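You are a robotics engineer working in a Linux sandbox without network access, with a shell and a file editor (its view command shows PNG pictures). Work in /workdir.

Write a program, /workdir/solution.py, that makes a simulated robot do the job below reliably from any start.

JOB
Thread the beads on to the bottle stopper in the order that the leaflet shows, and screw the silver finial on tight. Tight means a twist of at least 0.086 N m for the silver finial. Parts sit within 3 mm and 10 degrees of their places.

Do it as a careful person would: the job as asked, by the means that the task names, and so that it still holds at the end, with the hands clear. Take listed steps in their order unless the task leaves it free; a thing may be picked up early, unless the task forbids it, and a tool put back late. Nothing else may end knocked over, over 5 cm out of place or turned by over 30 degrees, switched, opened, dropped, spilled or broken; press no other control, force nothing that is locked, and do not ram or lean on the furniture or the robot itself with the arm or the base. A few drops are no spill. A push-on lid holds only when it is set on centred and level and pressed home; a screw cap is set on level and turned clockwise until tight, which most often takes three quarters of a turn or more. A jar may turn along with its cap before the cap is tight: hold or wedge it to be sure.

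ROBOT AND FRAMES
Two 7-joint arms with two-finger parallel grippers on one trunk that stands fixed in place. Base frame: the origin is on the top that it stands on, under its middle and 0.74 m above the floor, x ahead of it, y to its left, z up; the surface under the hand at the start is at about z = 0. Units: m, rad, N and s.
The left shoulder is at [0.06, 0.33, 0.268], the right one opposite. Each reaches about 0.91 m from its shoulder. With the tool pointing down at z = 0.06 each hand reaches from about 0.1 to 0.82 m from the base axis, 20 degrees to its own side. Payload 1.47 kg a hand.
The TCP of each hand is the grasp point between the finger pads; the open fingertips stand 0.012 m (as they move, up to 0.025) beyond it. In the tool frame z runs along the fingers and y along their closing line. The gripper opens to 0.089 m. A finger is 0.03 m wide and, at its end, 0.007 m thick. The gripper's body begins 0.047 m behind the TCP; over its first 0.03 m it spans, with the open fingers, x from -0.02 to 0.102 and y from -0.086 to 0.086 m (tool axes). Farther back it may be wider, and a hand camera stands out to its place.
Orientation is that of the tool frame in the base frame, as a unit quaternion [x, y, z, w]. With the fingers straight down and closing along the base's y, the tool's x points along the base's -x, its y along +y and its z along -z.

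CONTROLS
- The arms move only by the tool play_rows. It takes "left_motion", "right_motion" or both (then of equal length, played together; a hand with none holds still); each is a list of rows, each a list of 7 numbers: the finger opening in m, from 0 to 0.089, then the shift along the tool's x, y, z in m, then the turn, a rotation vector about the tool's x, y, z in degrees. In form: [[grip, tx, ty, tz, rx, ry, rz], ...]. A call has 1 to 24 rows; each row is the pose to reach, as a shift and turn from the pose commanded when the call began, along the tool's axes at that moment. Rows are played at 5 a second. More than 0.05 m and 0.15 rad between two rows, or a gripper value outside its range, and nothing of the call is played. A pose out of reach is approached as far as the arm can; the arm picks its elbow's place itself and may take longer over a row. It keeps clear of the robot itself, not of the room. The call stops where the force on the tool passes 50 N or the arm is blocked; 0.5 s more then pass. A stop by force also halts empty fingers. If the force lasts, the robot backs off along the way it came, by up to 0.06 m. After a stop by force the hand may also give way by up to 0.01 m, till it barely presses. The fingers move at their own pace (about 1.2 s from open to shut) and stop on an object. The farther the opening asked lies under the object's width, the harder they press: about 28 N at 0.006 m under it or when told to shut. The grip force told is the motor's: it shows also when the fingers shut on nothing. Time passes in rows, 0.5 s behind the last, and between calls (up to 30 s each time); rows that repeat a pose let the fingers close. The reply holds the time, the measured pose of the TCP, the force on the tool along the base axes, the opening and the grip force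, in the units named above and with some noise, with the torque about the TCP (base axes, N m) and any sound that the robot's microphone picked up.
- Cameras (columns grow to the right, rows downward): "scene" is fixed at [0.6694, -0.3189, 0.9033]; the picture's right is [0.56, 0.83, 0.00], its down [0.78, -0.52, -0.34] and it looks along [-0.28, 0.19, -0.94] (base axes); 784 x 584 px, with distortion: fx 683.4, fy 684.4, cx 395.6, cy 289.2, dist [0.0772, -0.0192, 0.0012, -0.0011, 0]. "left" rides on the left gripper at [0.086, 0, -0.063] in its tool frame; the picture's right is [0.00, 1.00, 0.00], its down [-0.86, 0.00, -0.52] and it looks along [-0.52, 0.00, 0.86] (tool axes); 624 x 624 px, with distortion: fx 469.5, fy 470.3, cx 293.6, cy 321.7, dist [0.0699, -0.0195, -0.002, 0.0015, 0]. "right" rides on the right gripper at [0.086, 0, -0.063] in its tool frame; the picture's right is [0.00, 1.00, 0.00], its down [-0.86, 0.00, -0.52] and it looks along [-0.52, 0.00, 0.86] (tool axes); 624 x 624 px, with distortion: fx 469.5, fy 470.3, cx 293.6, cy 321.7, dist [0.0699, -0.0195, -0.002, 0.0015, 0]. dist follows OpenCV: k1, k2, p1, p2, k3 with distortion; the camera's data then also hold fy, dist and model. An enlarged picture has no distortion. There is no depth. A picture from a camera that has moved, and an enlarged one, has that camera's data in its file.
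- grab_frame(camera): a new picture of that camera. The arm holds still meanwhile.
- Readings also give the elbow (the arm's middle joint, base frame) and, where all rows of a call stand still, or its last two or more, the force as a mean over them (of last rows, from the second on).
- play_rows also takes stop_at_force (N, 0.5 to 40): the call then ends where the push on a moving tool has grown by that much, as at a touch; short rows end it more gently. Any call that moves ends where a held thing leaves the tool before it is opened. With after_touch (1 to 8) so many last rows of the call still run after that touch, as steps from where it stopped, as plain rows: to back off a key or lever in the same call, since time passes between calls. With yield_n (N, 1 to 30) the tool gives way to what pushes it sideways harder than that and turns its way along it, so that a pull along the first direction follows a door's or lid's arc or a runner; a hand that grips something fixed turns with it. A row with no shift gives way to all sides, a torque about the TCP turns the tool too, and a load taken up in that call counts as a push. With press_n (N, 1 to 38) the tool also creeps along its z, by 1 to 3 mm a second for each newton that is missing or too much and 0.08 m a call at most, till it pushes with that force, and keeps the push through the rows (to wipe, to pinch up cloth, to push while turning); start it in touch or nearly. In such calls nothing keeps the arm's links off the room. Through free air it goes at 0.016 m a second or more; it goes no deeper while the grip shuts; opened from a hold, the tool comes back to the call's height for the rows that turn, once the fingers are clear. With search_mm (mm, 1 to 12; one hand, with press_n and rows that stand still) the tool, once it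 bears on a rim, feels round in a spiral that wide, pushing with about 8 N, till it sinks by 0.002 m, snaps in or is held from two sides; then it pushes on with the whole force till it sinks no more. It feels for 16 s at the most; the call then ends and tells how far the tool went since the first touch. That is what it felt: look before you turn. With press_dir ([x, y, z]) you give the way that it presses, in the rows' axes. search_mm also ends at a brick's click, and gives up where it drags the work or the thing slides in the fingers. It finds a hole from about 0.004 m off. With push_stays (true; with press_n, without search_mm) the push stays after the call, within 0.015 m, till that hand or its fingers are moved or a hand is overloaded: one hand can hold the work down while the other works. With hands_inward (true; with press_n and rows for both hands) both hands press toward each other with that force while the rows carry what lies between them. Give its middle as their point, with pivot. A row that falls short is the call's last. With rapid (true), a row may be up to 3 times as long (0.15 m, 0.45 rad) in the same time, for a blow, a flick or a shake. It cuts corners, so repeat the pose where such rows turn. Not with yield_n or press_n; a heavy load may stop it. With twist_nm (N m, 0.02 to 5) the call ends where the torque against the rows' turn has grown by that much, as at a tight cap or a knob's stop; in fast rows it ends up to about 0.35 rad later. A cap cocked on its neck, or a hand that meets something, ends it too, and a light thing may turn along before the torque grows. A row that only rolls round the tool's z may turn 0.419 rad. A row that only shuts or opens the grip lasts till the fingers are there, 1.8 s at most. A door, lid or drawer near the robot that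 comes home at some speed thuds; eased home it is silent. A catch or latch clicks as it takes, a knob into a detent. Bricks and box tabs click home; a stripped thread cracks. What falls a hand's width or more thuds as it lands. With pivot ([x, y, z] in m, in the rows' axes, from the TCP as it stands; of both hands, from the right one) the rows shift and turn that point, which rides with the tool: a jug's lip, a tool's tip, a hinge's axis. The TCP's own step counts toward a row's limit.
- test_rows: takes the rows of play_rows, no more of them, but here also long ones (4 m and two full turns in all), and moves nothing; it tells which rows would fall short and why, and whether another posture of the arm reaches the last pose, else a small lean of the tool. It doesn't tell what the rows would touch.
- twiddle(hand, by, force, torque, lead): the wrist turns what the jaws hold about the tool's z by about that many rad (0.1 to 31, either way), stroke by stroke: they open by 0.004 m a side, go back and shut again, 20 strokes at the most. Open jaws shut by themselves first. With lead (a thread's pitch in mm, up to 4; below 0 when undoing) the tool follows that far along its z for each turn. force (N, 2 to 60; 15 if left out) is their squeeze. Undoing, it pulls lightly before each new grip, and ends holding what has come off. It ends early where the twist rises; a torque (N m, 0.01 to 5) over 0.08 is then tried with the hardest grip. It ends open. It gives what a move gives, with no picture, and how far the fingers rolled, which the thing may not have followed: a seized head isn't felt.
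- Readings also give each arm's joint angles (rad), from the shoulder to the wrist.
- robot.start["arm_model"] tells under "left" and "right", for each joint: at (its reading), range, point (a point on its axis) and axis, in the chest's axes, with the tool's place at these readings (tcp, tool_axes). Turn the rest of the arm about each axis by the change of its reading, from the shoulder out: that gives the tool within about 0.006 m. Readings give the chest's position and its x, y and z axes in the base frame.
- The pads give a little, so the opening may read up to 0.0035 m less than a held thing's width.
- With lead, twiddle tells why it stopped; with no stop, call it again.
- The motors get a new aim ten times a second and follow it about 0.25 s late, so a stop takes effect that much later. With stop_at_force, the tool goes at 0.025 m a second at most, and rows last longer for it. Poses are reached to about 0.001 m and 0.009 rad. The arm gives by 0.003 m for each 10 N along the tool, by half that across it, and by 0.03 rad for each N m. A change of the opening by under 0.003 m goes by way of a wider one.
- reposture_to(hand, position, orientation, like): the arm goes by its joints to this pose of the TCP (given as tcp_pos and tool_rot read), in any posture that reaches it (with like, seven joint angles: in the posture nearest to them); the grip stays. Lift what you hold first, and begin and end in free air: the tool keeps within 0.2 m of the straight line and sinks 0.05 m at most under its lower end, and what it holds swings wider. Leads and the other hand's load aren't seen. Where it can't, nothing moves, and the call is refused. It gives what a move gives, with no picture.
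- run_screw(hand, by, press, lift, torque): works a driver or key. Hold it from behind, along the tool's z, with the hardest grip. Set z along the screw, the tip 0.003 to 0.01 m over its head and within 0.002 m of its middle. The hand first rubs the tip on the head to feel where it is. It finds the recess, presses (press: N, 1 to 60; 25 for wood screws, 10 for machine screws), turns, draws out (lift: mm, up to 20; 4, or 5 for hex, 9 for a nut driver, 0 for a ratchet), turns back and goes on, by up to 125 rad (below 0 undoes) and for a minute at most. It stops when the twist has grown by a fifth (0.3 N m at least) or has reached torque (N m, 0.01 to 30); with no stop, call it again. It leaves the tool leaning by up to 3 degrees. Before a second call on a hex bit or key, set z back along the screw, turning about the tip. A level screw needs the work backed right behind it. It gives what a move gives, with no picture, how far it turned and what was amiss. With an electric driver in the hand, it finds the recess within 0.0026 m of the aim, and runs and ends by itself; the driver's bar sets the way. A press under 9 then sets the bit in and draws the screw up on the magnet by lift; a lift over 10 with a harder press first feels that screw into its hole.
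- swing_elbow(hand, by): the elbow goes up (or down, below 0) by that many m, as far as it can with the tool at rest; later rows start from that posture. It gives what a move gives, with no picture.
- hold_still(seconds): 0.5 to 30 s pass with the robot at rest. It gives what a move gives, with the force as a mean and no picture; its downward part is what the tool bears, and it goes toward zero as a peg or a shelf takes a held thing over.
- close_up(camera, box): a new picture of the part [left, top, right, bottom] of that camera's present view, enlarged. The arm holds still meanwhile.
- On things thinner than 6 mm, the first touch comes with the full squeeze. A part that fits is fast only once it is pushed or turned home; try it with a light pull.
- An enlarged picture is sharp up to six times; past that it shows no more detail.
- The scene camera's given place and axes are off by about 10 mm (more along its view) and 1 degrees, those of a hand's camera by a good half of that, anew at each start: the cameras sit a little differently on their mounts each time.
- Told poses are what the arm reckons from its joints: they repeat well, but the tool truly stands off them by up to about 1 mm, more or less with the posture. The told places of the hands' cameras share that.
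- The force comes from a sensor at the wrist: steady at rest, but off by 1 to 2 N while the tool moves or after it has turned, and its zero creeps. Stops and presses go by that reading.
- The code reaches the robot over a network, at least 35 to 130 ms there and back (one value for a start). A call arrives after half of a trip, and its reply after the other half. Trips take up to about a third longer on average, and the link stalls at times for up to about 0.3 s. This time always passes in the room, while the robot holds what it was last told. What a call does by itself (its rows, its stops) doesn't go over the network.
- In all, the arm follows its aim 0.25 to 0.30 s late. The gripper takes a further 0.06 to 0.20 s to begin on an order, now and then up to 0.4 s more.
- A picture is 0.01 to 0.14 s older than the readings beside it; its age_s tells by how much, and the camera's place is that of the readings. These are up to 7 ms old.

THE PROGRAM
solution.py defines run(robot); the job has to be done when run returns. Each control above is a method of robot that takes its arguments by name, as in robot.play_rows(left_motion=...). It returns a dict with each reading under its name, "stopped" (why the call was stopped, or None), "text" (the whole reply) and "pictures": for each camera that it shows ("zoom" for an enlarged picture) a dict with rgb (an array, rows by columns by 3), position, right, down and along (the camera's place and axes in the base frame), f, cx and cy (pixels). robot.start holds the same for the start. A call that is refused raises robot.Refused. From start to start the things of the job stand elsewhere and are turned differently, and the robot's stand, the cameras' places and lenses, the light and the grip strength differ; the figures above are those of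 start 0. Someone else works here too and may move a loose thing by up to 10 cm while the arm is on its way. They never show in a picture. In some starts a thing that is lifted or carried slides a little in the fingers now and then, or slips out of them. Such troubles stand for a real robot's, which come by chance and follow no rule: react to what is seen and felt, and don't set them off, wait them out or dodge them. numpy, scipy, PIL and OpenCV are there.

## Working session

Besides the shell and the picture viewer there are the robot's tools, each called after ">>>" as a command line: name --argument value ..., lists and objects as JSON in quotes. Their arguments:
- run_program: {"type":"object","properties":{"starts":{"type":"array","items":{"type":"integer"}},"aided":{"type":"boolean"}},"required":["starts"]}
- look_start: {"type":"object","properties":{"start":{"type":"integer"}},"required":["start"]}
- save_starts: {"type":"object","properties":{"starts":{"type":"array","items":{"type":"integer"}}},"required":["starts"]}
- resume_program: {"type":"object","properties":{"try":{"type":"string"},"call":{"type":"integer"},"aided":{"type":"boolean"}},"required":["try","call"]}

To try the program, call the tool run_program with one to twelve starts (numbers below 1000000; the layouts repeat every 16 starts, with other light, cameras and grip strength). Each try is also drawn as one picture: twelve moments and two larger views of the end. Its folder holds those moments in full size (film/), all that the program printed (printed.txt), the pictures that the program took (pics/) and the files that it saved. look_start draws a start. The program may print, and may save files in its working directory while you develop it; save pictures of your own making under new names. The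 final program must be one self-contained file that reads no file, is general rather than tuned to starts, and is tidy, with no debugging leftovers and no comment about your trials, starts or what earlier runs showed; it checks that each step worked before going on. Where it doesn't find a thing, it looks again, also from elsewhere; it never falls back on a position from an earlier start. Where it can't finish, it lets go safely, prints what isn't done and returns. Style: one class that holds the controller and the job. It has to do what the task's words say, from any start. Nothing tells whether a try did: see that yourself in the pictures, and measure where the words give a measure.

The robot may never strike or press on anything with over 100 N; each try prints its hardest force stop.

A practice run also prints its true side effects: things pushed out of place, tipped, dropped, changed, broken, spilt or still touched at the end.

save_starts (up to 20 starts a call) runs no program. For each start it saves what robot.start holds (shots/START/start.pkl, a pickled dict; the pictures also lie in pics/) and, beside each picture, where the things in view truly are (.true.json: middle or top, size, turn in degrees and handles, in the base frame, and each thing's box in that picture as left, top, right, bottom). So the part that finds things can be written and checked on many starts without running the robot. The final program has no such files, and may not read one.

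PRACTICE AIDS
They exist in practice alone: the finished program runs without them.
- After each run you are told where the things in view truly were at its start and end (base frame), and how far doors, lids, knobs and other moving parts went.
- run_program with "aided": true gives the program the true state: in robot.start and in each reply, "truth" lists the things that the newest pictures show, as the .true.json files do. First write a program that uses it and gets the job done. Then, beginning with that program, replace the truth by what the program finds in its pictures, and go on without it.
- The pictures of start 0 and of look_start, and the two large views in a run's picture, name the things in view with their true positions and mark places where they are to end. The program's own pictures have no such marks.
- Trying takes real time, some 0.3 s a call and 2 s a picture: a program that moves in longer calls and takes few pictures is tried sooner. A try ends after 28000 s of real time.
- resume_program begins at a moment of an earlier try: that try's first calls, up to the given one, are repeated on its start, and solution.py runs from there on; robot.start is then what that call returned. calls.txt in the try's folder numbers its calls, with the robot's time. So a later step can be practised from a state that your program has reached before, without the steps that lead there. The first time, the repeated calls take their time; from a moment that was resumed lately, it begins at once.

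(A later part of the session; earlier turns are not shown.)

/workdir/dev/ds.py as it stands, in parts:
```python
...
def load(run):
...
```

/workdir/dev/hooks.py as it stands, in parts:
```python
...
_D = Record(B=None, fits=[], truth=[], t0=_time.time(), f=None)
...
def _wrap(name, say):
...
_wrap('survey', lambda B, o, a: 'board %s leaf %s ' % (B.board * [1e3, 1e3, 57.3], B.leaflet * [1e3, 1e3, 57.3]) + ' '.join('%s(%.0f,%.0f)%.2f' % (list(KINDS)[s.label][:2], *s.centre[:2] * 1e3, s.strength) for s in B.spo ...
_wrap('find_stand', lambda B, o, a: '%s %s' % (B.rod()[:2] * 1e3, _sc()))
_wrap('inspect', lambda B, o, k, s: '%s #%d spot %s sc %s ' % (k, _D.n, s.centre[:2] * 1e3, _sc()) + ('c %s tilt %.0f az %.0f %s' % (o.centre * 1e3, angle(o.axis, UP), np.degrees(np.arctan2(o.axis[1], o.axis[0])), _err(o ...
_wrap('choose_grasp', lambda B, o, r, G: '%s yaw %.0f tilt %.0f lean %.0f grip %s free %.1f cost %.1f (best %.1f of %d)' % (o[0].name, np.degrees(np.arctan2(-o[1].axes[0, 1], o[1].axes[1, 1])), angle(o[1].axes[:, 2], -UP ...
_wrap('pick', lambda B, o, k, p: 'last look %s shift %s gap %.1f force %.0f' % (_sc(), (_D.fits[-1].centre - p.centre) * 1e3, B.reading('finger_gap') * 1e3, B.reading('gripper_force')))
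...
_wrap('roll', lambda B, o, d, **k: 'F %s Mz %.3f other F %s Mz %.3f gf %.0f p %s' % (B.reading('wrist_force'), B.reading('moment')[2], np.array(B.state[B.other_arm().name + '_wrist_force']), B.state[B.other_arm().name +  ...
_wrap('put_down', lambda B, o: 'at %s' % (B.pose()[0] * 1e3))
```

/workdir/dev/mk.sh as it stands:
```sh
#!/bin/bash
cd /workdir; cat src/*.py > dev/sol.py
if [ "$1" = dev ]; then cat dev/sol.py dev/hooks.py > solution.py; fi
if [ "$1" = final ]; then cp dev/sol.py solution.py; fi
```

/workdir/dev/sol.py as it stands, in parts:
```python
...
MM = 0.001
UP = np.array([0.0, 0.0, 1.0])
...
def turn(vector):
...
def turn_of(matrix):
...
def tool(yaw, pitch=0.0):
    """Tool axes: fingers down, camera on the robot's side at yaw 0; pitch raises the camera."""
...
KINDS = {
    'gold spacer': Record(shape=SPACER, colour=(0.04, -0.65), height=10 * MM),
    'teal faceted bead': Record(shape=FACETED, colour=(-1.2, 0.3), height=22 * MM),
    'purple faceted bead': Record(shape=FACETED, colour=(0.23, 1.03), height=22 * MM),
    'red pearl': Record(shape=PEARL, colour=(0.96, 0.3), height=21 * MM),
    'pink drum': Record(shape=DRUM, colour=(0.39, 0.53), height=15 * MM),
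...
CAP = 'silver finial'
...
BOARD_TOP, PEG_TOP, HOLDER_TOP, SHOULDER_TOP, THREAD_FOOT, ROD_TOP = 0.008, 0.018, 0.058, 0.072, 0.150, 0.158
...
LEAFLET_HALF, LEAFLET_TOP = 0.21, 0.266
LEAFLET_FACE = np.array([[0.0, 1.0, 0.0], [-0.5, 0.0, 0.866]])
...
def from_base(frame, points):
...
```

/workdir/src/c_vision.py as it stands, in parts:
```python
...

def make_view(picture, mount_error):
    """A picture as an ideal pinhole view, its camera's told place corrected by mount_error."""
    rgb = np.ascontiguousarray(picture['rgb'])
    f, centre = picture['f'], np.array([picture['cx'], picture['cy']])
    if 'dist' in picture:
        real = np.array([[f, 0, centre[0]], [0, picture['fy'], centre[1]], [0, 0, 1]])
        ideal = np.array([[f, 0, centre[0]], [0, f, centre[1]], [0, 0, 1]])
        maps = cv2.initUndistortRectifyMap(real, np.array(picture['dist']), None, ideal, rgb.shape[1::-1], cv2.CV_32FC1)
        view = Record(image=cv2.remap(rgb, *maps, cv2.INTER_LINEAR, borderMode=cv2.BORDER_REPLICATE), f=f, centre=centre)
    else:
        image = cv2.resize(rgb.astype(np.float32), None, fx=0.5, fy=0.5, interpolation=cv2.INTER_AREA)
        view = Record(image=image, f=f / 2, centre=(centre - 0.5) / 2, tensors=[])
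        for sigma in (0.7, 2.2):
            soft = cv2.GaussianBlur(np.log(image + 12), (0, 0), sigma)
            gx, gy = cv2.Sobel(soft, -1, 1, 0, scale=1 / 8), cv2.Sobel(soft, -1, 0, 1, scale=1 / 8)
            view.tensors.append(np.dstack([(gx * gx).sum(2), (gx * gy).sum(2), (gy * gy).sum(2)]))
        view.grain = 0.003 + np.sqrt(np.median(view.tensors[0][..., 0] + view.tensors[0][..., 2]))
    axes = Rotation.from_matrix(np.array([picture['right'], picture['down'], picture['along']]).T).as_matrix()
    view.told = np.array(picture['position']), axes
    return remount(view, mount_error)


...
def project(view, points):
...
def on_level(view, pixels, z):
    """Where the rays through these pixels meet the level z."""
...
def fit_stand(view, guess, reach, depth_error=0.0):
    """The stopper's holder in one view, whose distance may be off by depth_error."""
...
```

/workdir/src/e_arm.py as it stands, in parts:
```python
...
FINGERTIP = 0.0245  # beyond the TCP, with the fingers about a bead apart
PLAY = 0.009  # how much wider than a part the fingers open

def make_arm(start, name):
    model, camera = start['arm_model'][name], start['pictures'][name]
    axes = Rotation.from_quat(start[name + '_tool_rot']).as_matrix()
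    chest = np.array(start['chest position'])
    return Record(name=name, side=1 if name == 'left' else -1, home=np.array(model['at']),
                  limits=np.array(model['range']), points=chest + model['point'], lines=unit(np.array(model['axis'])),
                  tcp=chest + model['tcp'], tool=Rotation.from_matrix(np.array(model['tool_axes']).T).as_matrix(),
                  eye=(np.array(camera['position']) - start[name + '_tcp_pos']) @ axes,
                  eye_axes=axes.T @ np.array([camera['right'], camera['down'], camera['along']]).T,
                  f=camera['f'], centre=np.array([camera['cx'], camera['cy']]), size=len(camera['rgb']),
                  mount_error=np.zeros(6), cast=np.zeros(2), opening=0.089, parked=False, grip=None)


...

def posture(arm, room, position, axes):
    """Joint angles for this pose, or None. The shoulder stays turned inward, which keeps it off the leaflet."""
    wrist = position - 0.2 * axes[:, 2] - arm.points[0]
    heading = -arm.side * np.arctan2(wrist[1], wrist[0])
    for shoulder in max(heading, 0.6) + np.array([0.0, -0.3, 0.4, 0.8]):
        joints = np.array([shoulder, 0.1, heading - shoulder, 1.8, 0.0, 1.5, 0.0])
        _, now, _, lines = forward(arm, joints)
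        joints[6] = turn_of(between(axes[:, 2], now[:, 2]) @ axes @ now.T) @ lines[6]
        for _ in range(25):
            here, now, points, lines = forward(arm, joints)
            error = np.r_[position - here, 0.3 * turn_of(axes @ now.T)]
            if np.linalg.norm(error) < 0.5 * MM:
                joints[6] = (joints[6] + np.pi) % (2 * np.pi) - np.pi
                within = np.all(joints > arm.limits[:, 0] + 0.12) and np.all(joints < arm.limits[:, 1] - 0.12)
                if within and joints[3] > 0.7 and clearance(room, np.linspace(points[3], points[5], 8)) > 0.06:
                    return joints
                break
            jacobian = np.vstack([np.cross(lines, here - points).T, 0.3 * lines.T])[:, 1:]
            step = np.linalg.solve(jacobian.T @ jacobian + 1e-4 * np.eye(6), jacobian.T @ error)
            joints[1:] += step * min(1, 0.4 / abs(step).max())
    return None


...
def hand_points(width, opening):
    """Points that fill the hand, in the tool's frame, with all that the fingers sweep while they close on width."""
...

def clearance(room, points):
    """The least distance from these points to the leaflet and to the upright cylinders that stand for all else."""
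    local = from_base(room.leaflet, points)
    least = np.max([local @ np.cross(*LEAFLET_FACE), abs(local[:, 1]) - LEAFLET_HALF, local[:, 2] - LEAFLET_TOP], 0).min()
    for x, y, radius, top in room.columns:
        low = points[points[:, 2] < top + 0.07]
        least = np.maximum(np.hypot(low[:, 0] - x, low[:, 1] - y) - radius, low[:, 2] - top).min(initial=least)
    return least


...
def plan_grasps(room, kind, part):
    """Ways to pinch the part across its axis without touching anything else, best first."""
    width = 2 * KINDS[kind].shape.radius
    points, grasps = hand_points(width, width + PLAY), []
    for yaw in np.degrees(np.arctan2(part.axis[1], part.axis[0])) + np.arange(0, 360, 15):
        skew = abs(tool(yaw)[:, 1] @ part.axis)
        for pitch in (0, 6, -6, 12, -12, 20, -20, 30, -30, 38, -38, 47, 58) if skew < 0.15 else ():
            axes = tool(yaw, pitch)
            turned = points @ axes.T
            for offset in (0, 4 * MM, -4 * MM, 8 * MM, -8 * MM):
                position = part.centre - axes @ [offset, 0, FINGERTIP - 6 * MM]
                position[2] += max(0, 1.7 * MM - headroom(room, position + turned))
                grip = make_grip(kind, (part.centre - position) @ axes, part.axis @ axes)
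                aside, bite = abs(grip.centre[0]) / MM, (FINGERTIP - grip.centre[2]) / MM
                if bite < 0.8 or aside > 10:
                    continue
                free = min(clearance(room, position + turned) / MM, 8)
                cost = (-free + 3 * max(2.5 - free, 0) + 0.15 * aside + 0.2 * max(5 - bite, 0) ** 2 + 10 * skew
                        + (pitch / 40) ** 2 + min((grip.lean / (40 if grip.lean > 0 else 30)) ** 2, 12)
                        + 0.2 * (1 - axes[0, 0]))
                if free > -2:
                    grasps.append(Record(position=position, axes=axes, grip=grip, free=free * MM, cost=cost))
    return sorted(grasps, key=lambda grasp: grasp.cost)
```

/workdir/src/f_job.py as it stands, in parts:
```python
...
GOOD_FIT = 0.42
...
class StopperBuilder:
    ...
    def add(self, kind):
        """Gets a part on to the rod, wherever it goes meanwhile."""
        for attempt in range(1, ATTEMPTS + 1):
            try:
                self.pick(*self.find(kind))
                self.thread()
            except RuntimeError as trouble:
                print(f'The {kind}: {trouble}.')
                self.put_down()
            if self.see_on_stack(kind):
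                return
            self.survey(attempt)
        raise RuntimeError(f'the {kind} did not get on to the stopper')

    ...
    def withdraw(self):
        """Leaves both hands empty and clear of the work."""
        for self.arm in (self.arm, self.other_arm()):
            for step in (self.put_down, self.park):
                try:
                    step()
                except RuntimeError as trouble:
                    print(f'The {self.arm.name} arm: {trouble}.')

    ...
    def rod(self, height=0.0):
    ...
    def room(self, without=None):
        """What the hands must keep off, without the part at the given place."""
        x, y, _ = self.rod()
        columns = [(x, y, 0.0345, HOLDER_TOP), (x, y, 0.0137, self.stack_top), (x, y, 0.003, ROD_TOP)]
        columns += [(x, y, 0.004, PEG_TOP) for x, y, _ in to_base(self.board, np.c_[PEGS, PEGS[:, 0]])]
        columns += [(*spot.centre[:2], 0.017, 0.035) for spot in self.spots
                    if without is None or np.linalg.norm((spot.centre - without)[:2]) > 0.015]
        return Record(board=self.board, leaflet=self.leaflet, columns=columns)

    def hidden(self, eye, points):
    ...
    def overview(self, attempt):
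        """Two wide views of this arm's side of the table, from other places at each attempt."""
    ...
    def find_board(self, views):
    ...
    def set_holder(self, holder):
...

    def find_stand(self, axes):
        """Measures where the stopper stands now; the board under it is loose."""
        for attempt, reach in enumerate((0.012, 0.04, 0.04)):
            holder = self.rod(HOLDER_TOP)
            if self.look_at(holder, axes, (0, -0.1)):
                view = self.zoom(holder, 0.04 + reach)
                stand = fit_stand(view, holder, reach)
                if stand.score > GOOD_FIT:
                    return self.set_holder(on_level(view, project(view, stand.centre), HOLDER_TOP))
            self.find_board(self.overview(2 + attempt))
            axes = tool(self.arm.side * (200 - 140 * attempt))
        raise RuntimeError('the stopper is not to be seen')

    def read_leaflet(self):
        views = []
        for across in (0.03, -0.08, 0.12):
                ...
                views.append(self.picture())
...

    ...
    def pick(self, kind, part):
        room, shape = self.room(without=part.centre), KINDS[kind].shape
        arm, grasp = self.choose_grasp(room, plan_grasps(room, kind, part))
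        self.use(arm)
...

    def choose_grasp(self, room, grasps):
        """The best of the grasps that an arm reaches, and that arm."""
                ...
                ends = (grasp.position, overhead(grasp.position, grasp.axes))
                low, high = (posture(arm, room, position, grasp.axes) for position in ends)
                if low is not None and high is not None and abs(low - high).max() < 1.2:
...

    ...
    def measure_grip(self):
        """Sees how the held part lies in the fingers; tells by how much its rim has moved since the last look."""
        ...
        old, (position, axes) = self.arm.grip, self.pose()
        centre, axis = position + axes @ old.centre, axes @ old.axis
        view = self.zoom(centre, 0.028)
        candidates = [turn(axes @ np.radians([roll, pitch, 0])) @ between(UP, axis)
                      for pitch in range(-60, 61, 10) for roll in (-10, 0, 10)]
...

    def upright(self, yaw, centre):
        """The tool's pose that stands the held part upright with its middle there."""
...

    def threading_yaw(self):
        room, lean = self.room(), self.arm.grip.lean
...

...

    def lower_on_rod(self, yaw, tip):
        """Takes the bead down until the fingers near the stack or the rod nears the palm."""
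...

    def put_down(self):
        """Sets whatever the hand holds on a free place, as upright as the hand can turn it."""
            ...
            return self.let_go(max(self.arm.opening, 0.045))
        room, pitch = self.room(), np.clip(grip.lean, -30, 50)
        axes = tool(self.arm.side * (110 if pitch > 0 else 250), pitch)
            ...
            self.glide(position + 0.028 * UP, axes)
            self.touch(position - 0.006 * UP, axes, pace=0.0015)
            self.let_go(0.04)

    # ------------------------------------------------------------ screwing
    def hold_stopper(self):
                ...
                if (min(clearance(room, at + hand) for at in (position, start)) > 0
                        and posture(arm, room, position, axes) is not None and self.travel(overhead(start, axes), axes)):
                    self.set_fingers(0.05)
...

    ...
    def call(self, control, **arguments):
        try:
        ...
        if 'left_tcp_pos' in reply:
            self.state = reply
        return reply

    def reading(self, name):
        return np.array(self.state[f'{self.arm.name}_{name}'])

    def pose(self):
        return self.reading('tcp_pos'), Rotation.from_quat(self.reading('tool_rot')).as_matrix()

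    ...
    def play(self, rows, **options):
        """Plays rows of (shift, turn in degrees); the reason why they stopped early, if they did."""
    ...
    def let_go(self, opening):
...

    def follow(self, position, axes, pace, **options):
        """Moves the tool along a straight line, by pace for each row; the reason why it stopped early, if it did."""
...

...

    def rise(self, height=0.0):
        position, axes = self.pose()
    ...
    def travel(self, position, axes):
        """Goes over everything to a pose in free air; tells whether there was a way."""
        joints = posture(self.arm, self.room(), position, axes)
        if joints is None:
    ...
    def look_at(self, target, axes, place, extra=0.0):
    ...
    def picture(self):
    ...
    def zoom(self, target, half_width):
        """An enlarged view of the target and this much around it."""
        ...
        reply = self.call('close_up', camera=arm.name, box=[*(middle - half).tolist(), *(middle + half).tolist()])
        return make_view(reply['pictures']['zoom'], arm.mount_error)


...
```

>>> resume_program --try "017_start0" --call 99 --aided true

```text
start 0: the program ran to its end; ended at 154 s after 14 calls; force stops 0; side effects: bead teal is still touched; picture: runs/021_start0/film.png
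truly, at the start (base frame, m): gold spacer bead middle [0.392, -0.325, 0.005], turned 166.0 degrees; teal faceted bead middle [0.351, 0.074, 0.019], turned -80.0 degrees; white pearl bead middle [0.396, -0.235, 0.019], turned 55.0 degrees; pink drum bead middle [0.523, -0.081, 0.016], turned -9.0 degrees; gold spacer bead middle [0.331, -0.097, 0.013], turned 28.0 degrees; silver finial middle [0.472, -0.05, 0.021], turned 58.0 degrees; bottle stopper middle [0.395, -0.06, 0.085], turned 90.0 degrees; stopper leaflet middle [0.181, -0.005, 0.133], turned 87.0 degrees; bead board middle [0.425, -0.06, 0.029], turned 90.0 degrees; red pearl bead middle [0.475, 0.085, 0.019], turned 90.0 degrees; purple faceted bead middle [0.475, -0.205, 0.019], turned 90.0 degrees
truly, at the end (base frame, m): gold spacer bead middle [0.392, -0.325, 0.005], turned 166.0 degrees; teal faceted bead middle [0.449, 0.399, 0.481], turned -82.0 degrees; white pearl bead middle [0.396, -0.235, 0.019], turned 55.0 degrees; pink drum bead middle [0.523, -0.081, 0.016], turned -9.0 degrees; gold spacer bead middle [0.395, -0.06, 0.077], turned 113.0 degrees; silver finial middle [0.472, -0.05, 0.021], turned 58.0 degrees
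scene [([0.406, -0.097, 0.237], 0, -152.0)]
scene [([0.407, -0.097, 0.237], 0, -152.0)]
scene [([0.407, -0.097, 0.237], 0, -152.0)]
right [([0.407, -0.097, 0.237], 0, -152.0)]
right [([0.407, -0.097, 0.237], 0, -152.0)]
it found no way there; nothing moved
left [([0.449, 0.399, 0.481], 10, -82.0)]
it found no way there; nothing moved
```

```bash
cd /workdir && python3 - <<'EOF'
import json,numpy as np
for f in ('102_left','104_zoom','105_left'):
    d=json.load(open('runs/017_start0/pics/%s.json'%f)); print(f,d['position'],d['along'],d['cx'],d['cy'],d.get('age_s'))
p='src/e_arm.py'; s=open(p).read()
s=s.replace("def posture(arm, room, position, axes):","def posture(arm, leaflet, position, axes):")
s=s.replace("clearance(room, np.linspace(points[3], points[5], 8)) > 0.06","off_leaflet(leaflet, np.linspace(points[3], points[5], 8)) > 0.06")
s=s.replace('''def clearance(room, points):
    """The least distance from these points to the leaflet and to the upright cylinders that stand for all else."""
    local = from_base(room.leaflet, points)
    least = np.max([local @ np.cross(*LEAFLET_FACE), abs(local[:, 1]) - LEAFLET_HALF, local[:, 2] - LEAFLET_TOP], 0).min()
''','''def off_leaflet(leaflet, points):
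    local = from_base(leaflet, points)
    return np.max([local @ np.cross(*LEAFLET_FACE), abs(local[:, 1]) - LEAFLET_HALF, local[:, 2] - LEAFLET_TOP], 0).min()


def clearance(room, points):
    """The least distance from these points to the leaflet and to the upright cylinders that stand for all else."""
    least = off_leaflet(room.leaflet, points)
''')
s=s.replace("FINGERTIP - 6 * MM]","FINGERTIP - BITE]")
s=s.replace("PLAY = 0.009 ","BITE = 0.009  # how far the fingertips reach past a part's middle, where the ground lets them\nPLAY = 0.009 ")
s=s.replace("0.2 * max(5 - bite, 0) ** 2","0.2 * max(5 - bite, 0) ** 2 - 0.1 * bite")
s=s.replace("mount_error=np.zeros(6), cast","position=np.array(start[name + '_tcp_pos']), axes=axes,\n                  mount_error=np.zeros(6), cast")
open(p,'w').write(s)

p='src/f_job.py'; s=open(p).read()
def sub(a,b,n=1):
    global s
    assert s.count(a)>=1,a
    s=s.replace(a,b)
def block(start,end,new):
    global s
    i=s.index(start); j=s.index(end,i); s=s[:i]+new+s[j:]
sub('''                print(f'The {kind}: {trouble}.')
                self.put_down()''','''                print(f'The {kind}: {trouble}.')
                self.free_hand()''')
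sub("for step in (self.put_down, self.park):","for step in (self.free_hand, self.park):")
block("    def find_stand(","    def read_leaflet",'''    def see_stand(self, reach):
        """Measures where the stopper stands now, as the board under it is loose; tells whether it was seen."""
        holder = self.rod(HOLDER_TOP)
        view = self.zoom(holder, 0.04 + reach)
        stand = fit_stand(view, holder, reach)
        if stand.score > GOOD_FIT:
            self.set_holder(on_level(view, project(view, stand.centre), HOLDER_TOP))
        return stand.score > GOOD_FIT

    def find_stand(self, axes):
        for attempt, reach in enumerate((0.012, 0.04, 0.04)):
            if self.look_at(self.rod(HOLDER_TOP), axes, (0, -0.1)) and self.see_stand(reach):
                return
            self.find_board(self.overview(2 + attempt))
            axes = tool(self.arm.side * (200 - 140 * attempt))
        raise RuntimeError('the stopper is not to be seen')

''')
sub('''> 0.015]
        self.rise()
''','''> 0.015]
''')
sub("low, high = (posture(arm, room, position, grasp.axes)","low, high = (posture(arm, self.leaflet, position, grasp.axes)")
sub("self.choose_grasp(room, plan_grasps(room, kind, part))","self.choose_grasp(plan_grasps(room, kind, part))")
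sub("def choose_grasp(self, room, grasps)","def choose_grasp(self, grasps)")
sub("posture(arm, room, position, axes) is not None and self.travel","posture(arm, self.leaflet, position, axes) is not None and self.travel")
sub("posture(self.arm, self.room(), position, axes)","posture(self.arm, self.leaflet, position, axes)")
sub('''        centre, axis = position + axes @ old.centre, axes @ old.axis
        view = self.zoom(centre, 0.028)
''','''        view = self.zoom(position + axes @ old.centre, 0.028)
        position, axes = self.pose()
        centre, axis = position + axes @ old.centre, axes @ old.axis
''')
block("    def threading_yaw(","    def lower_on_rod",'''    def over_tip(self, position, axes):
        """This pose at the height where the hand and the held part just pass over the rod."""
        grip = self.arm.grip
        lowest = min((hand_points(0.02, 0.02) @ axes[2]).min(), axes[2] @ grip.centre - KINDS[grip.kind].height / 2)
        return np.r_[position[:2], ROD_TOP + 0.011 - lowest], axes

    def threading_yaw(self):
        """The nearest yaw at which the arm can hold the part upright along the rod."""
        axes, hand = self.arm.axes, hand_points(0.02, 0.04)
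        now = np.degrees(np.arctan2(-axes[0, 1], axes[1, 1]))
        for yaw in now + np.array(sorted(range(-160, 161, 20), key=abs)) if -65 < self.arm.grip.lean < 100 else ():
            poses = [self.upright(yaw, self.rod(height)) for height in (0.105, 0.19)]
            postures = [posture(self.arm, self.leaflet, *pose) for pose in poses]
            if (all(joints is not None and abs(joints - self.reading('joint angles')).max() < 3 for joints in postures)
                    and off_leaflet(self.leaflet, poses[0][0] + hand @ poses[0][1].T) > 0.03):
                return yaw
        raise RuntimeError('it has to be set down and taken anew')

    def carry(self):
        """Takes the held part to just over the rod's tip, upright; returns the tool's yaw there."""
        yaw = self.threading_yaw()
        position, axes = self.pose()
        hover = self.over_tip(*self.upright(yaw, self.rod()))
        lifted = self.over_tip(position, axes)[0] + 0.012 * UP * (abs(axes - hover[1]).max() > 0.2)
        self.glide(*hover, via=[(lifted, axes)] if position[2] < lifted[2] - 0.02 else [])
        return yaw

    def thread(self):
        """Lowers the held part over the rod's tip and lets it go there."""
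        kind = self.arm.grip.kind
        yaw = self.carry()
        if not self.see_stand(0.006):
            self.find_stand(tool(yaw, np.clip(self.arm.grip.lean, -15, 45)))
            yaw = self.carry()
        tip, sidesteps = self.rod(ROD_TOP + KINDS[kind].height / 2), [0, 0, 1.5 * MM, -1.5 * MM]
        for _ in range(8):
            if self.measure_grip() < 0.004:
                aim = tip + sidesteps.pop(0) * tool(yaw)[:, 0]
                self.glide(*self.upright(yaw, aim + 0.003 * UP))
                blocked = self.touch(*self.upright(yaw, aim - 0.009 * UP))
                position, axes = self.pose()
                if (tip - position - axes @ self.arm.grip.centre)[2] > (0.002 if kind == CAP else 0.005):
                    if not blocked:
                        self.lower_on_rod(yaw, aim)
                    return self.let_go(2 * KINDS[kind].shape.radius + PLAY)
                self.glide(*self.over_tip(position, axes))
            if not sidesteps:
                break
            yaw = self.carry()
        raise RuntimeError('it does not go on to the rod')

''')
block("    def put_down(","        room, pitch",'''    def free_hand(self):
        """Ends with open fingers over everything; what they still hold is set down first."""
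        if self.arm.grip:
            try:
                self.call('hold_still', seconds=1.0)
                if self.reading('finger_gap') > 2 * KINDS[self.arm.grip.kind].shape.radius - 0.007:
                    self.put_down()
            except RuntimeError as trouble:
                print(f'Setting down: {trouble}.')
        self.let_go(max(self.arm.opening, 0.04))

    def put_down(self):
        """Lowers the held part on to a free place, as upright as the hand can turn it."""
        grip = self.arm.grip
''')
sub('''pace=0.0015)
            self.let_go(0.04)
''','''pace=0.0015)
''')
sub('''            self.state = reply
''','''            self.state = reply
            for arm in self.arms:
                arm.position = np.array(reply[arm.name + '_tcp_pos'])
                arm.axes = Rotation.from_quat(reply[arm.name + '_tool_rot']).as_matrix()
''')
sub("return self.reading('tcp_pos'), Rotation.from_quat(self.reading('tool_rot')).as_matrix()","return self.arm.position, self.arm.axes")
block("    def follow(","    def rise(",'''    def follow(self, poses, pace, **options):
        """Moves the tool straight from pose to pose, by pace a row; the reason why it stopped early, if it did."""
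        path = [self.pose()]
        for position, axes in poses:
            here, now = path[-1]
            spin = turn_of(now.T @ axes)
            count = int(max(np.linalg.norm(position - here) / pace, np.linalg.norm(spin) / 0.09)) + 1
            shares = np.arange(1, count + 1) / count
            for share in shares if options else np.sin(shares * np.pi / 2) ** 2:
                path.append((here + share * (position - here), now @ turn(share * spin)))
        for first in range(0, len(path) - 1, 24):
            here, now = path[first]
            stopped = self.play([np.r_[(position - here) @ now, np.degrees(turn_of(now.T @ axes))]
                                 for position, axes in path[first + 1:first + 25]], **options)
            if stopped:
                return stopped
        return None

    def glide(self, position, axes, via=(), **options):
        stopped = self.follow([*via, (position, axes)], 0.005 if options else 0.03, **options)
        if stopped or np.linalg.norm(self.arm.position - position) > 0.005:
            raise RuntimeError(stopped or 'the hand did not get there')

    def touch(self, position, axes, pace=MM):
        """Creeps toward a pose; tells whether a light touch ended that early."""
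        return bool(self.follow([(position, axes)], pace, stop_at_force=4))

''')
sub('''        return make_view(reply['pictures']['zoom'], arm.mount_error)
''','''        view = make_view(reply['pictures']['zoom'], arm.mount_error)
        arm.axes = view.told[1] @ arm.eye_axes.T
        arm.position = view.told[0] - arm.axes @ arm.eye
        return view
''')
sub("eye_axes=axes.T @ np.array([camera['right'], camera['down'], camera['along']]).T","eye_axes=axes.T @ camera_axes(camera)") if 0 else None
open(p,'w').write(s)
p='src/e_arm.py'; s=open(p).read()
sub("eye_axes=axes.T @ np.array([camera['right'], camera['down'], camera['along']]).T","eye_axes=axes.T @ camera_axes(camera)")
open(p,'w').write(s)
p='src/c_vision.py'; s=open(p).read()
sub('''    axes = Rotation.from_matrix(np.array([picture['right'], picture['down'], picture['along']]).T).as_matrix()
    view.told = np.array(picture['position']), axes
''','''    view.told = np.array(picture['position']), camera_axes(picture)
''')
sub('''def make_view(''','''def camera_axes(picture):
    return Rotation.from_matrix(np.array([picture['right'], picture['down'], picture['along']]).T).as_matrix()


def make_view(''')
open(p,'w').write(s)
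p='dev/hooks.py'; s=open(p).read()
sub("lambda B, o, r, G:","lambda B, o, G:")
sub("_wrap('find_stand', lambda B, o, a:","_wrap('see_stand', lambda B, o, a:")
sub("_wrap('put_down'","_wrap('carry', lambda B, o: '#%d yaw %.0f gap %.1f' % (_D.n, o, B.reading('finger_gap') * 1e3))\n_wrap('put_down'")
open(p,'w').write(s)
EOF
bash dev/mk.sh dev; python3 -c "import solution"
```

```text
102_left [0.4503, -0.1011, 0.3189] [-0.2596, 0.4492, -0.8548] 293.6 321.7 0.04
104_zoom [0.2485, -0.1007, 0.3178] [0.2603, 0.4486, -0.855] 287.5 205.9 0.04
105_left [0.2485, -0.1007, 0.3178] [0.2603, 0.4486, -0.855] 293.6 321.7 0.047
```

>>> run_program --starts '[0,4,7,14]' --aided true

```text
start 0: the program ran to its end; ended at 491 s after 322 calls; force stops 0; side effects: none; picture: runs/022_start0/film.png
truly, at the start (base frame, m): gold spacer bead middle [0.392, -0.325, 0.005], turned 166.0 degrees; teal faceted bead middle [0.351, 0.074, 0.019], turned -80.0 degrees; white pearl bead middle [0.396, -0.235, 0.019], turned 55.0 degrees; pink drum bead middle [0.523, -0.081, 0.016], turned -9.0 degrees; gold spacer bead middle [0.331, -0.097, 0.013], turned 28.0 degrees; silver finial middle [0.472, -0.05, 0.021], turned 58.0 degrees; bottle stopper middle [0.395, -0.06, 0.085], turned 90.0 degrees; stopper leaflet middle [0.181, -0.005, 0.133], turned 87.0 degrees; bead board middle [0.425, -0.06, 0.029], turned 90.0 degrees; red pearl bead middle [0.475, 0.085, 0.019], turned 90.0 degrees; purple faceted bead middle [0.475, -0.205, 0.019], turned 90.0 degrees
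truly, at the end (base frame, m): gold spacer bead middle [0.392, -0.325, 0.005], turned 166.0 degrees; teal faceted bead middle [0.443, -0.043, 0.019], turned 102.0 degrees; white pearl bead middle [0.396, -0.235, 0.019], turned 55.0 degrees; pink drum bead middle [0.523, -0.081, 0.016], turned -9.0 degrees; gold spacer bead middle [0.395, -0.06, 0.077], turned 42.0 degrees; silver finial middle [0.472, -0.05, 0.021], turned 58.0 degrees; purple faceted bead middle [0.475, -0.205, 0.019], turned 90.0 degrees
The leaflet shows: gold spacer, teal faceted bead, white pearl, pink drum, gold spacer.
The teal faceted bead: stopped in row 11 (left hand): the held thing left the tool; the commanded pose is now the measured one.
The teal faceted bead: it has to be set down and taken anew.
The teal faceted bead: stopped in row 2 (left hand): the held thing left the tool; the commanded pose is now the measured one.
The teal faceted bead: no room to take hold of it.
The teal faceted bead: no room to take hold of it.
The teal faceted bead: no room to take hold of it.
Stopped: the teal faceted bead did not get on to the stopper.
Not done: thread the teal faceted bead, thread the white pearl, thread the pink drum, thread the gold spacer, screw the finial on tight.

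start 4: the program ran to its end; ended at 524 s after 342 calls; force stops 0; side effects: none; picture: runs/022_start4/film.png
truly, at the start (base frame, m): gold spacer bead middle [0.342, -0.225, 0.013], turned -119.0 degrees; teal faceted bead middle [0.568, -0.219, 0.011], turned -42.0 degrees; white pearl bead middle [0.499, -0.021, 0.019], turned -51.0 degrees; pink drum bead middle [0.318, 0.001, 0.013], turned -62.0 degrees; gold spacer bead middle [0.566, -0.031, 0.005], turned -95.0 degrees; silver finial middle [0.271, 0.048, 0.013], turned -54.0 degrees; bottle stopper middle [0.395, -0.06, 0.085], turned 90.0 degrees; red pearl bead middle [0.475, 0.085, 0.019], turned 90.0 degrees; stopper leaflet middle [0.164, -0.03, 0.133], turned 91.0 degrees; bead board middle [0.425, -0.06, 0.029], turned 90.0 degrees; purple faceted bead middle [0.475, -0.205, 0.019], turned 90.0 degrees
truly, at the end (base frame, m): gold spacer bead middle [0.395, -0.061, 0.145], turned -120.0 degrees; teal faceted bead middle [0.395, -0.061, 0.093], turned -39.0 degrees; white pearl bead middle [0.395, -0.061, 0.115], turned -44.0 degrees; pink drum bead middle [0.395, -0.061, 0.133], turned -59.0 degrees; gold spacer bead middle [0.395, -0.061, 0.077], turned -97.0 degrees; silver finial middle [0.271, 0.048, 0.013], turned -54.0 degrees; purple faceted bead middle [0.475, -0.205, 0.019], turned 90.0 degrees
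The leaflet shows: gold spacer, teal faceted bead, white pearl, pink drum, gold spacer.
The silver finial: not found.
The silver finial: not found.
The silver finial: not found.
The silver finial: not found.
The silver finial: the arm was stopped (stopped (left hand): the arm was blocked (upper arm on something outside); the commanded pose is now the measured one).
The silver finial: not found.
Stopped: the silver finial did not get on to the stopper.
Not done: screw the finial on tight.

start 7: the program ran to its end; ended at 542 s after 338 calls; force stops 0; side effects: none; picture: runs/022_start7/film.png
truly, at the start (base frame, m): gold spacer bead middle [0.502, -0.213, 0.013], turned -88.0 degrees; teal faceted bead middle [0.574, 0.176, 0.011], turned 55.0 degrees; white pearl bead middle [0.56, -0.162, 0.011], turned -11.0 degrees; pink drum bead middle [0.393, -0.286, 0.008], turned 163.0 degrees; gold spacer bead middle [0.409, -0.193, 0.013], turned -2.0 degrees; silver finial middle [0.58, 0.092, 0.012], turned 108.0 degrees; bottle stopper middle [0.395, -0.01, 0.085], turned 90.0 degrees; stopper leaflet middle [0.185, 0.043, 0.133], turned 95.0 degrees; red pearl bead middle [0.475, 0.135, 0.019], turned 90.0 degrees; bead board middle [0.425, -0.01, 0.029], turned 90.0 degrees; purple faceted bead middle [0.475, -0.155, 0.019], turned 90.0 degrees
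truly, at the end (base frame, m): gold spacer bead middle [0.394, -0.011, 0.145], turned -85.0 degrees; teal faceted bead middle [0.394, -0.01, 0.093], turned 59.0 degrees; white pearl bead middle [0.395, -0.011, 0.114], turned -17.0 degrees; pink drum bead middle [0.394, -0.011, 0.132], turned 147.0 degrees; gold spacer bead middle [0.394, -0.01, 0.077], turned -4.0 degrees; silver finial middle [0.394, -0.01, 0.163], turned -1.0 degrees; purple faceted bead middle [0.475, -0.155, 0.019], turned 90.0 degrees
The leaflet shows: gold spacer, teal faceted bead, white pearl, pink drum, gold spacer.
Stopped: the stopper is not to be seen.
Not done: screw the finial on tight.

start 14: the program ran to its end; ended at 458 s after 307 calls; force stops 0; side effects: none; picture: runs/022_start14/film.png
truly, at the start (base frame, m): gold spacer bead middle [0.388, -0.055, 0.013], turned 90.0 degrees; teal faceted bead middle [0.367, 0.09, 0.019], turned 128.0 degrees; white pearl bead middle [0.396, -0.27, 0.011], turned 104.0 degrees; pink drum bead middle [0.535, -0.179, 0.012], turned 91.0 degrees; gold spacer bead middle [0.363, 0.039, 0.013], turned -51.0 degrees; silver finial middle [0.564, 0.104, 0.013], turned -177.0 degrees; bottle stopper middle [0.395, -0.01, 0.085], turned 90.0 degrees; stopper leaflet middle [0.179, 0.011, 0.133], turned 85.0 degrees; red pearl bead middle [0.475, 0.135, 0.019], turned 90.0 degrees; bead board middle [0.425, -0.01, 0.029], turned 90.0 degrees; purple faceted bead middle [0.475, -0.155, 0.019], turned 90.0 degrees
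truly, at the end (base frame, m): gold spacer bead middle [0.396, -0.01, 0.077], turned 90.0 degrees; teal faceted bead middle [0.396, -0.01, 0.093], turned 134.0 degrees; white pearl bead middle [0.396, -0.01, 0.115], turned 89.0 degrees; pink drum bead middle [0.396, -0.01, 0.133], turned 85.0 degrees; gold spacer bead middle [0.396, -0.01, 0.145], turned -41.0 degrees; silver finial middle [0.396, -0.01, 0.167], turned -178.0 degrees; purple faceted bead middle [0.475, -0.155, 0.019], turned 90.0 degrees
The leaflet shows: gold spacer, teal faceted bead, white pearl, pink drum, gold spacer.
The teal faceted bead: no longer where it was.
Stopped: the stopper is not to be seen.
Not done: screw the finial on tight.
```

```bash
cd /workdir; sed -n '12,200p' runs/022_start0/dbg.txt | grep -v "see_stand\|NONE" | cut -c1-230 | head -42
```

```text
   93/ 127 r touch short [ 0.1 -0.2 -0.2] F [0.2 0.2 0.1] part z 153.8
   96/ 131 r touch short [-0.1 -0.5  0.3] F [ 0.   0.  -0.1] part z 106.3
  103/ 142 r see_on_stack gold spacer #75 0.65 0.63 [-0.   0.4 77.1] err gold [-1.4 -1.3  0.1] tilt 0
  112/ 156 l inspect teal faceted bead #85 spot [350.  74.] sc 0.81 c [350.4  72.9  19.1] tilt 0 az -6 err teal [-0.6 -1.1  0.1] tilt 0
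  112/ 158 l choose_grasp left yaw 174 tilt 0 lean 0 grip [ 0.   0.  15.5] free 8.0 cost -8.9 (best -8.9 of 1167)
  126/ 171 l touch short [ 0.1  0.4 -0.4] F [ 0.  -0.2 -0.3]
  128/ 174 l pick last look 0.80 shift [-0.3 -0.7  0. ] gap 25.5 force 28
  132/ 177 l call play_rows #94 STOP stopped in row 11 (left hand): the held thing left the tool; the commanded pose is now the measured one |heard: thud, thud
  132/ 177 l carry FAIL stopped in row 11 (left hand): the held thing left the tool; the commanded pose is now the measured one  call 94
  171/ 222 r survey board [424.2 -61.6  -0.1] leaf [277.5  -7.   -3.2] pu(474,-206)0.91 pi(522,-82)0.86 re(474,84)0.84 wh(394,-236)0.83 te(312,42)0.78 wh(472,-46)0.76 go(390,-326)0.69
  180/ 237 l inspect teal faceted bead #129 spot [312.  42.] sc 0.78 c [312.3  39.1  13.5] tilt 85 az -21 err teal [-0.7 -0.9  0.5] tilt 94
  180/ 237 l choose_grasp left yaw 159 tilt 0 lean 85 grip [ 0.   0.  20.7] free 8.0 cost -3.5 (best -3.5 of 34)
  192/ 246 l touch short [ 0.1 -0.1 -0.5] F [0.1 0.1 0.1]
  193/ 247 l pick last look 0.76 shift [-0.3 -0.4 -0. ] gap 25.8 force 23
  202/ 257 l carry #139 yaw 19 gap 25.8
  213/ 273 l carry FAIL it has to be set down and taken anew  call 147
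  227/ 288 l call play_rows #152 STOP stopped in row 18 (left hand): the force on the tool changed by as much as was asked; the commanded pose now lies on the row's line, as far along as the tool got
  227/ 288 l touch short [ 0.4  0.4 11.6] F [-0.3  0.3  0.4] part z 14.6
  227/ 288 l put_down at [495.  285.3  27.9]
  270/ 341 r survey board [423.6 -62.   -0.3] leaf [277.5 -11.   -3.2] pu(474,-206)0.90 wh(394,-236)0.87 pi(522,-82)0.85 re(474,84)0.82 te(504,272)0.80 wh(474,-52)0.74 go(390,-318)0.73
  279/ 363 l inspect teal faceted bead #186 spot [504. 272.] sc 0.79 c [506.4 272.6  12.9] tilt 48 az -42 err teal [-0.6 -1.4 -0.1] tilt 132
  279/ 363 l choose_grasp left yaw 138 tilt 12 lean 36 grip [ 0.2 -0.  16.2] free 8.0 cost -7.9 (best -7.9 of 130)
  291/ 378 l touch short [ 0.2 -0.   0.2] F [ 0.1  0.2 -0.2]
  292/ 380 l pick last look 0.84 shift [-0.6 -0.3  0. ] gap 25.5 force 23
  297/ 388 l carry #196 yaw 138 gap 25.5
  301/ 399 l call play_rows #201 STOP stopped in row 2 (left hand): the held thing left the tool; the commanded pose is now the measured one
  301/ 399 l carry FAIL stopped in row 2 (left hand): the held thing left the tool; the commanded pose is now the measured one  call 201
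  340/ 462 r survey board [423.7 -62.   -0.3] leaf [277.5 -10.5  -3.3] pu(474,-206)0.91 wh(394,-236)0.86 te(442,-44)0.84 re(474,84)0.83 go(390,-322)0.70 wh(472,-52)0.61 pi(522,-82)0.58
  347/ 479 r inspect teal faceted bead #234 spot [442. -44.] sc 0.76 c [442.  -44.2  19.5] tilt 0 az 41 err teal [-1.  -1.2  0.5] tilt 180
  347/ 480 r choose_grasp FAIL no room to take hold of it  call 234
  347/ 480 r pick FAIL no room to take hold of it  call 234
  387/ 541 l survey board [424.2 -60.9   0. ] leaf [276.  -26.   -3.3] pu(474,-206)0.90 pi(522,-82)0.86 wh(394,-236)0.85 re(474,84)0.84 te(444,-42)0.82 go(390,-326)0.69 wh(472,-46)0.68 wh(250,196)0.43 wh(150,-430)0.30
  396/ 559 r inspect teal faceted bead #267 spot [444. -42.] sc 0.76 c [442.1 -44.1  19.6] tilt 0 az 24 err teal [-0.9 -1.1  0.6] tilt 180
  396/ 561 r choose_grasp FAIL no room to take hold of it  call 267
  396/ 561 r pick FAIL no room to take hold of it  call 267
  436/ 618 l survey board [423.9 -61.5  -0.5] leaf [277.5 -11.5  -3.2] pu(474,-206)0.89 wh(394,-236)0.88 te(442,-44)0.86 pi(520,-82)0.85 re(474,84)0.84 go(390,-318)0.74 wh(472,-52)0.69
  447/ 636 r inspect teal faceted bead #299 spot [442. -44.] sc 0.76 c [442.1 -44.1  19.8] tilt 0 az 31 err teal [-0.9 -1.1  0.8] tilt 180
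  447/ 637 r choose_grasp FAIL no room to take hold of it  call 299
  447/ 637 r pick FAIL no room to take hold of it  call 299
  489/ 680 l survey board [424.  -60.9  -0.1] leaf [277.5 -10.   -3.2] pu(474,-206)0.91 wh(394,-236)0.87 te(442,-44)0.85 re(474,84)0.82 pi(520,-84)0.73 go(390,-322)0.70 wh(472,-52)0.62
```

```bash
cd /workdir && grep -n "inspect silver" -A100 runs/022_start7/dbg.txt | cut -d- -f2- | cut -c1-170 | head -70; echo; tail -12 runs/022_start14/dbg.txt | cut -c1-200
```

```text
162 err silv [ 0.  -0.7 -0. ] tilt 90
  298/ 406 l choose_grasp left yaw 18 tilt 30 lean 60 grip [ 2.5  0.  19.9] free 8.0 cost -4.9 (best -4.9 of 120)
  310/ 422 l touch short [-0.1  0.3 -0.7] F [ 0.1 -0.2  0. ]
  311/ 424 l pick last look 0.68 shift [ 1.4 -0.2  0.1] gap 24.3 force 22
  318/ 436 l carry #219 yaw 18 gap 24.3
  318/ 438 l see_stand [393.1 -10.3] 0.31
  329/ 465 l see_stand [394.7 -10.7] 0.57
  332/ 471 l carry #228 yaw -120 gap 24.3
  332/ 473 l measure_grip #229 0.64 c [ 2.4 -1.  19.1] lean 60.4 roll 0.3 moved 1.4 err silv [-1.2  0.1 -0.8] tilt 0
  337/ 482 l call play_rows #231 STOP stopped in row 12 (left hand): the force on the tool changed by as much as was asked; the commanded pose now lies on the row's line,
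  337/ 482 l touch short [-0.2  0.3  4.8] F [-0.2  0.1  0.6] part z 166.7
  343/ 492 l see_stand [394.6 -11.1] 0.55
  346/ 497 l see_on_stack silver finial #238 0.55 0.66 [  0.4  -0.1 166.9] err silv [-0.1 -1.2 -0.1] tilt 0
  351/ 504 r see_stand [393.4  -9.7] 0.60
  356/ 509 r call  j1 0.24
  358/ 510 r call  j1 0.24
  360/ 513 r call  j1 0.22
  361/ 514 r call  j1 0.21
  366/ 522 r hold_stopper #248 gap 26.4 F [1.3 0.5 0.7]
  369/ 536 l see_stand [393.4  -9.7] 0.35
  382/ 601 l see_stand [394.5 -11.1] 0.42
  386/ 621 l see_on_stack silver finial #260 0.42 0.62 [ -0.4  -0.1 167. ] err silv [ 0.1 -1.2 -0. ] tilt 0
  399/ 671 l roll F [-1.   1.3  4.6] Mz 0.010 other F [ 0.2 -0.5  3.4] Mz -0.050 gf 16 p [394.6 -10.7 185.2]
  404/ 685 l roll F [ 0.2  0.1 -0.3] Mz -0.010 other F [ 0.3 -0.2  3.5] Mz -0.010 gf 0 p [394.4 -10.7 183.6]
  404/ 685 l stroke #267 264 -> 0.01 z 183.6
  409/ 703 l roll F [-0.7  0.8  3.3] Mz 0.000 other F [ 0.  -0.3  3.4] Mz -0.050 gf 16 p [394.7 -11.  182.8]
  414/ 716 l roll F [-0.1  0.2 -0.4] Mz 0.000 other F [ 0.1 -0.2  3.4] Mz -0.030 gf 0 p [394.6 -11.1 181.5]
  414/ 716 l stroke #271 264 -> 0.0 z 181.5
  419/ 738 l roll F [0.1 1.3 3. ] Mz 0.010 other F [-0.2 -0.7  3.4] Mz -0.060 gf 13 p [394.8 -10.9 180.9]
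  423/ 758 l roll F [ 0.   0.2 -0.3] Mz 0.000 other F [ 0.  -0.4  3.4] Mz -0.050 gf 0 p [394.4 -10.7 179.7]
  423/ 758 l stroke #275 264 -> 0.01 z 179.7
  429/ 786 l roll F [-0.4  1.1  3.1] Mz 0.010 other F [ 0.3 -0.4  3.7] Mz -0.010 gf 14 p [394.5 -10.9 179.3]
  433/ 804 l roll F [-0.1 -0.1  0.1] Mz -0.010 other F [ 0.2 -0.4  3.4] Mz -0.020 gf 0 p [394.7 -11.  178. ]
  433/ 804 l stroke #279 264 -> 0.01 z 178.0
  438/ 827 l roll F [-0.5  0.5  3. ] Mz 0.010 other F [ 0.2 -0.3  3.4] Mz -0.030 gf 15 p [394.3 -10.6 177.6]
  442/ 843 l roll F [ 0.1  0.  -0.5] Mz 0.000 other F [ 0.1 -0.3  3.2] Mz -0.050 gf 0 p [394.5 -11.  176.9]
  442/ 843 l stroke #283 264 -> 0.01 z 176.9
  447/ 866 l roll F [-0.6  0.3  3.2] Mz 0.020 other F [ 0.1 -0.5  3.7] Mz -0.040 gf 17 p [394.8 -10.5 176.3]
  452/ 884 l roll F [-0.3 -0.1  0.2] Mz -0.010 other F [ 0.1 -0.1  3.6] Mz -0.020 gf 0 p [394.3 -10.8 174.9]
  452/ 884 l stroke #287 264 -> 0.02 z 174.9
  457/ 917 l roll F [-0.6  0.6  3. ] Mz 0.020 other F [0.1 0.  3.3] Mz -0.050 gf 16 p [394.4 -10.6 174.5]
  461/ 941 l roll F [-0.2 -0.1  0.1] Mz 0.000 other F [ 0.1 -0.3  3.9] Mz -0.010 gf 0 p [394.3 -11.1 173.3]
  461/ 941 l stroke #291 264 -> 0.02 z 173.3
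  466/ 975 l roll F [-0.7  0.6  3.9] Mz 0.050 other F [ 0.  -0.3  3.7] Mz -0.050 gf 16 p [394.5 -10.8 172.9]
  470/ 993 l roll F [0.2 0.1 0.2] Mz -0.010 other F [ 0.1 -0.2  3.4] Mz -0.040 gf 0 p [394.3 -10.6 172.2]
  470/ 993 l stroke #295 264 -> 0.05 z 172.2
  473/1004 l roll F [-1.7  1.2  3.8] Mz 0.040 other F [ 0.1 -0.2  3.4] Mz -0.060 gf 28 p [394.4 -10.5 172.1]
  476/1016 l roll F [0.  0.3 0. ] Mz -0.010 other F [ 0.  -0.1  3.7] Mz -0.050 gf 0 p [394.6 -10.7 169.9]
  476/1016 l stroke #299 24 -> 0.05 z 169.9
  478/1028 l roll F [-1.2  0.3  2.2] Mz 0.090 other F [-0.3 -0.3  3.8] Mz -0.120 gf 28 p [394.6 -10.7 170.1]
  480/1037 l roll F [0.2 0.  0.2] Mz -0.010 other F [ 0.2 -0.2  3.6] Mz -0.030 gf 0 p [394.6 -10.7 169.2]
  480/1037 l stroke #303 24 -> 0.09 z 169.2
  483/1047 l roll F [-0.8  0.1  2.3] Mz 0.060 other F [-0.1 -0.3  3.5] Mz -0.120 gf 28 p [394.5 -10.9 169.2]
  485/1057 l roll F [ 0.4 -0.7 -0.2] Mz 0.000 other F [ 0.2 -0.1  3.5] Mz -0.020 gf 0 p [394.7 -10.8 168. ]
  485/1057 l stroke #307 24 -> 0.07 z 168.0
  488/1069 l roll F [-1.5  1.1  4.2] Mz 0.140 other F [-0.3  0.1  3.6] Mz -0.170 gf 28 p [394.7 -10.9 168.1]
  490/1079 l roll F [ 0.1 -0.3  0.3] Mz -0.010 other F [ 0.3 -0.1  3.7] Mz -0.010 gf 0 p [394.4 -10.7 166.5]
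  490/1079 l stroke #311 24 -> 0.15 z 166.5
  496/1104 l see_stand [394.5 -11.1] 0.35
  508/1156 l see_stand [394.5 -11. ] 0.42
  523/1218 l see_stand [394.5 -11.1] 0.41
  532/1259 l see_on_stack FAIL the stopper is not to be seen 0.41 call 333

  380/ 547 l see_stand [395.9 -10.1] 0.59
  380/ 548 l measure_grip #262 0.52 c [-1.6  0.3 15.8] lean -0.1 roll -0.4 moved 1.7 err silv [ 0.  -0.1 -0.7] tilt 0
  384/ 556 l call play_rows #264 STOP stopped in row 11 (left hand): the force on the tool changed by as much as was asked; the commanded pose now lies on the row's line, as far along as the tool got
  384/ 556 l touch short [ 0.2 -0.2  4.6] F [0.  0.4 0.6] part z 166.6
  388/ 564 l see_stand [396.   -9.9] 0.63
  391/ 571 l see_on_stack silver finial #271 0.63 0.70 [  0.2  -0.1 167.1] err silv [ 1.2 -0.1  0.1] tilt 0
  396/ 578 r see_stand [395.9 -10.7] 0.60
  411/ 596 r hold_stopper #281 gap 26.4 F [-2.  -0.2  0.9]
  413/ 610 l see_stand [395.9 -10.7] 0.38
  425/ 667 l see_stand [397.4  -9.7] 0.40
  440/ 724 l see_stand [397.4 -10. ] 0.41
  448/ 762 l see_on_stack FAIL the stopper is not to be seen 0.41 call 302
```

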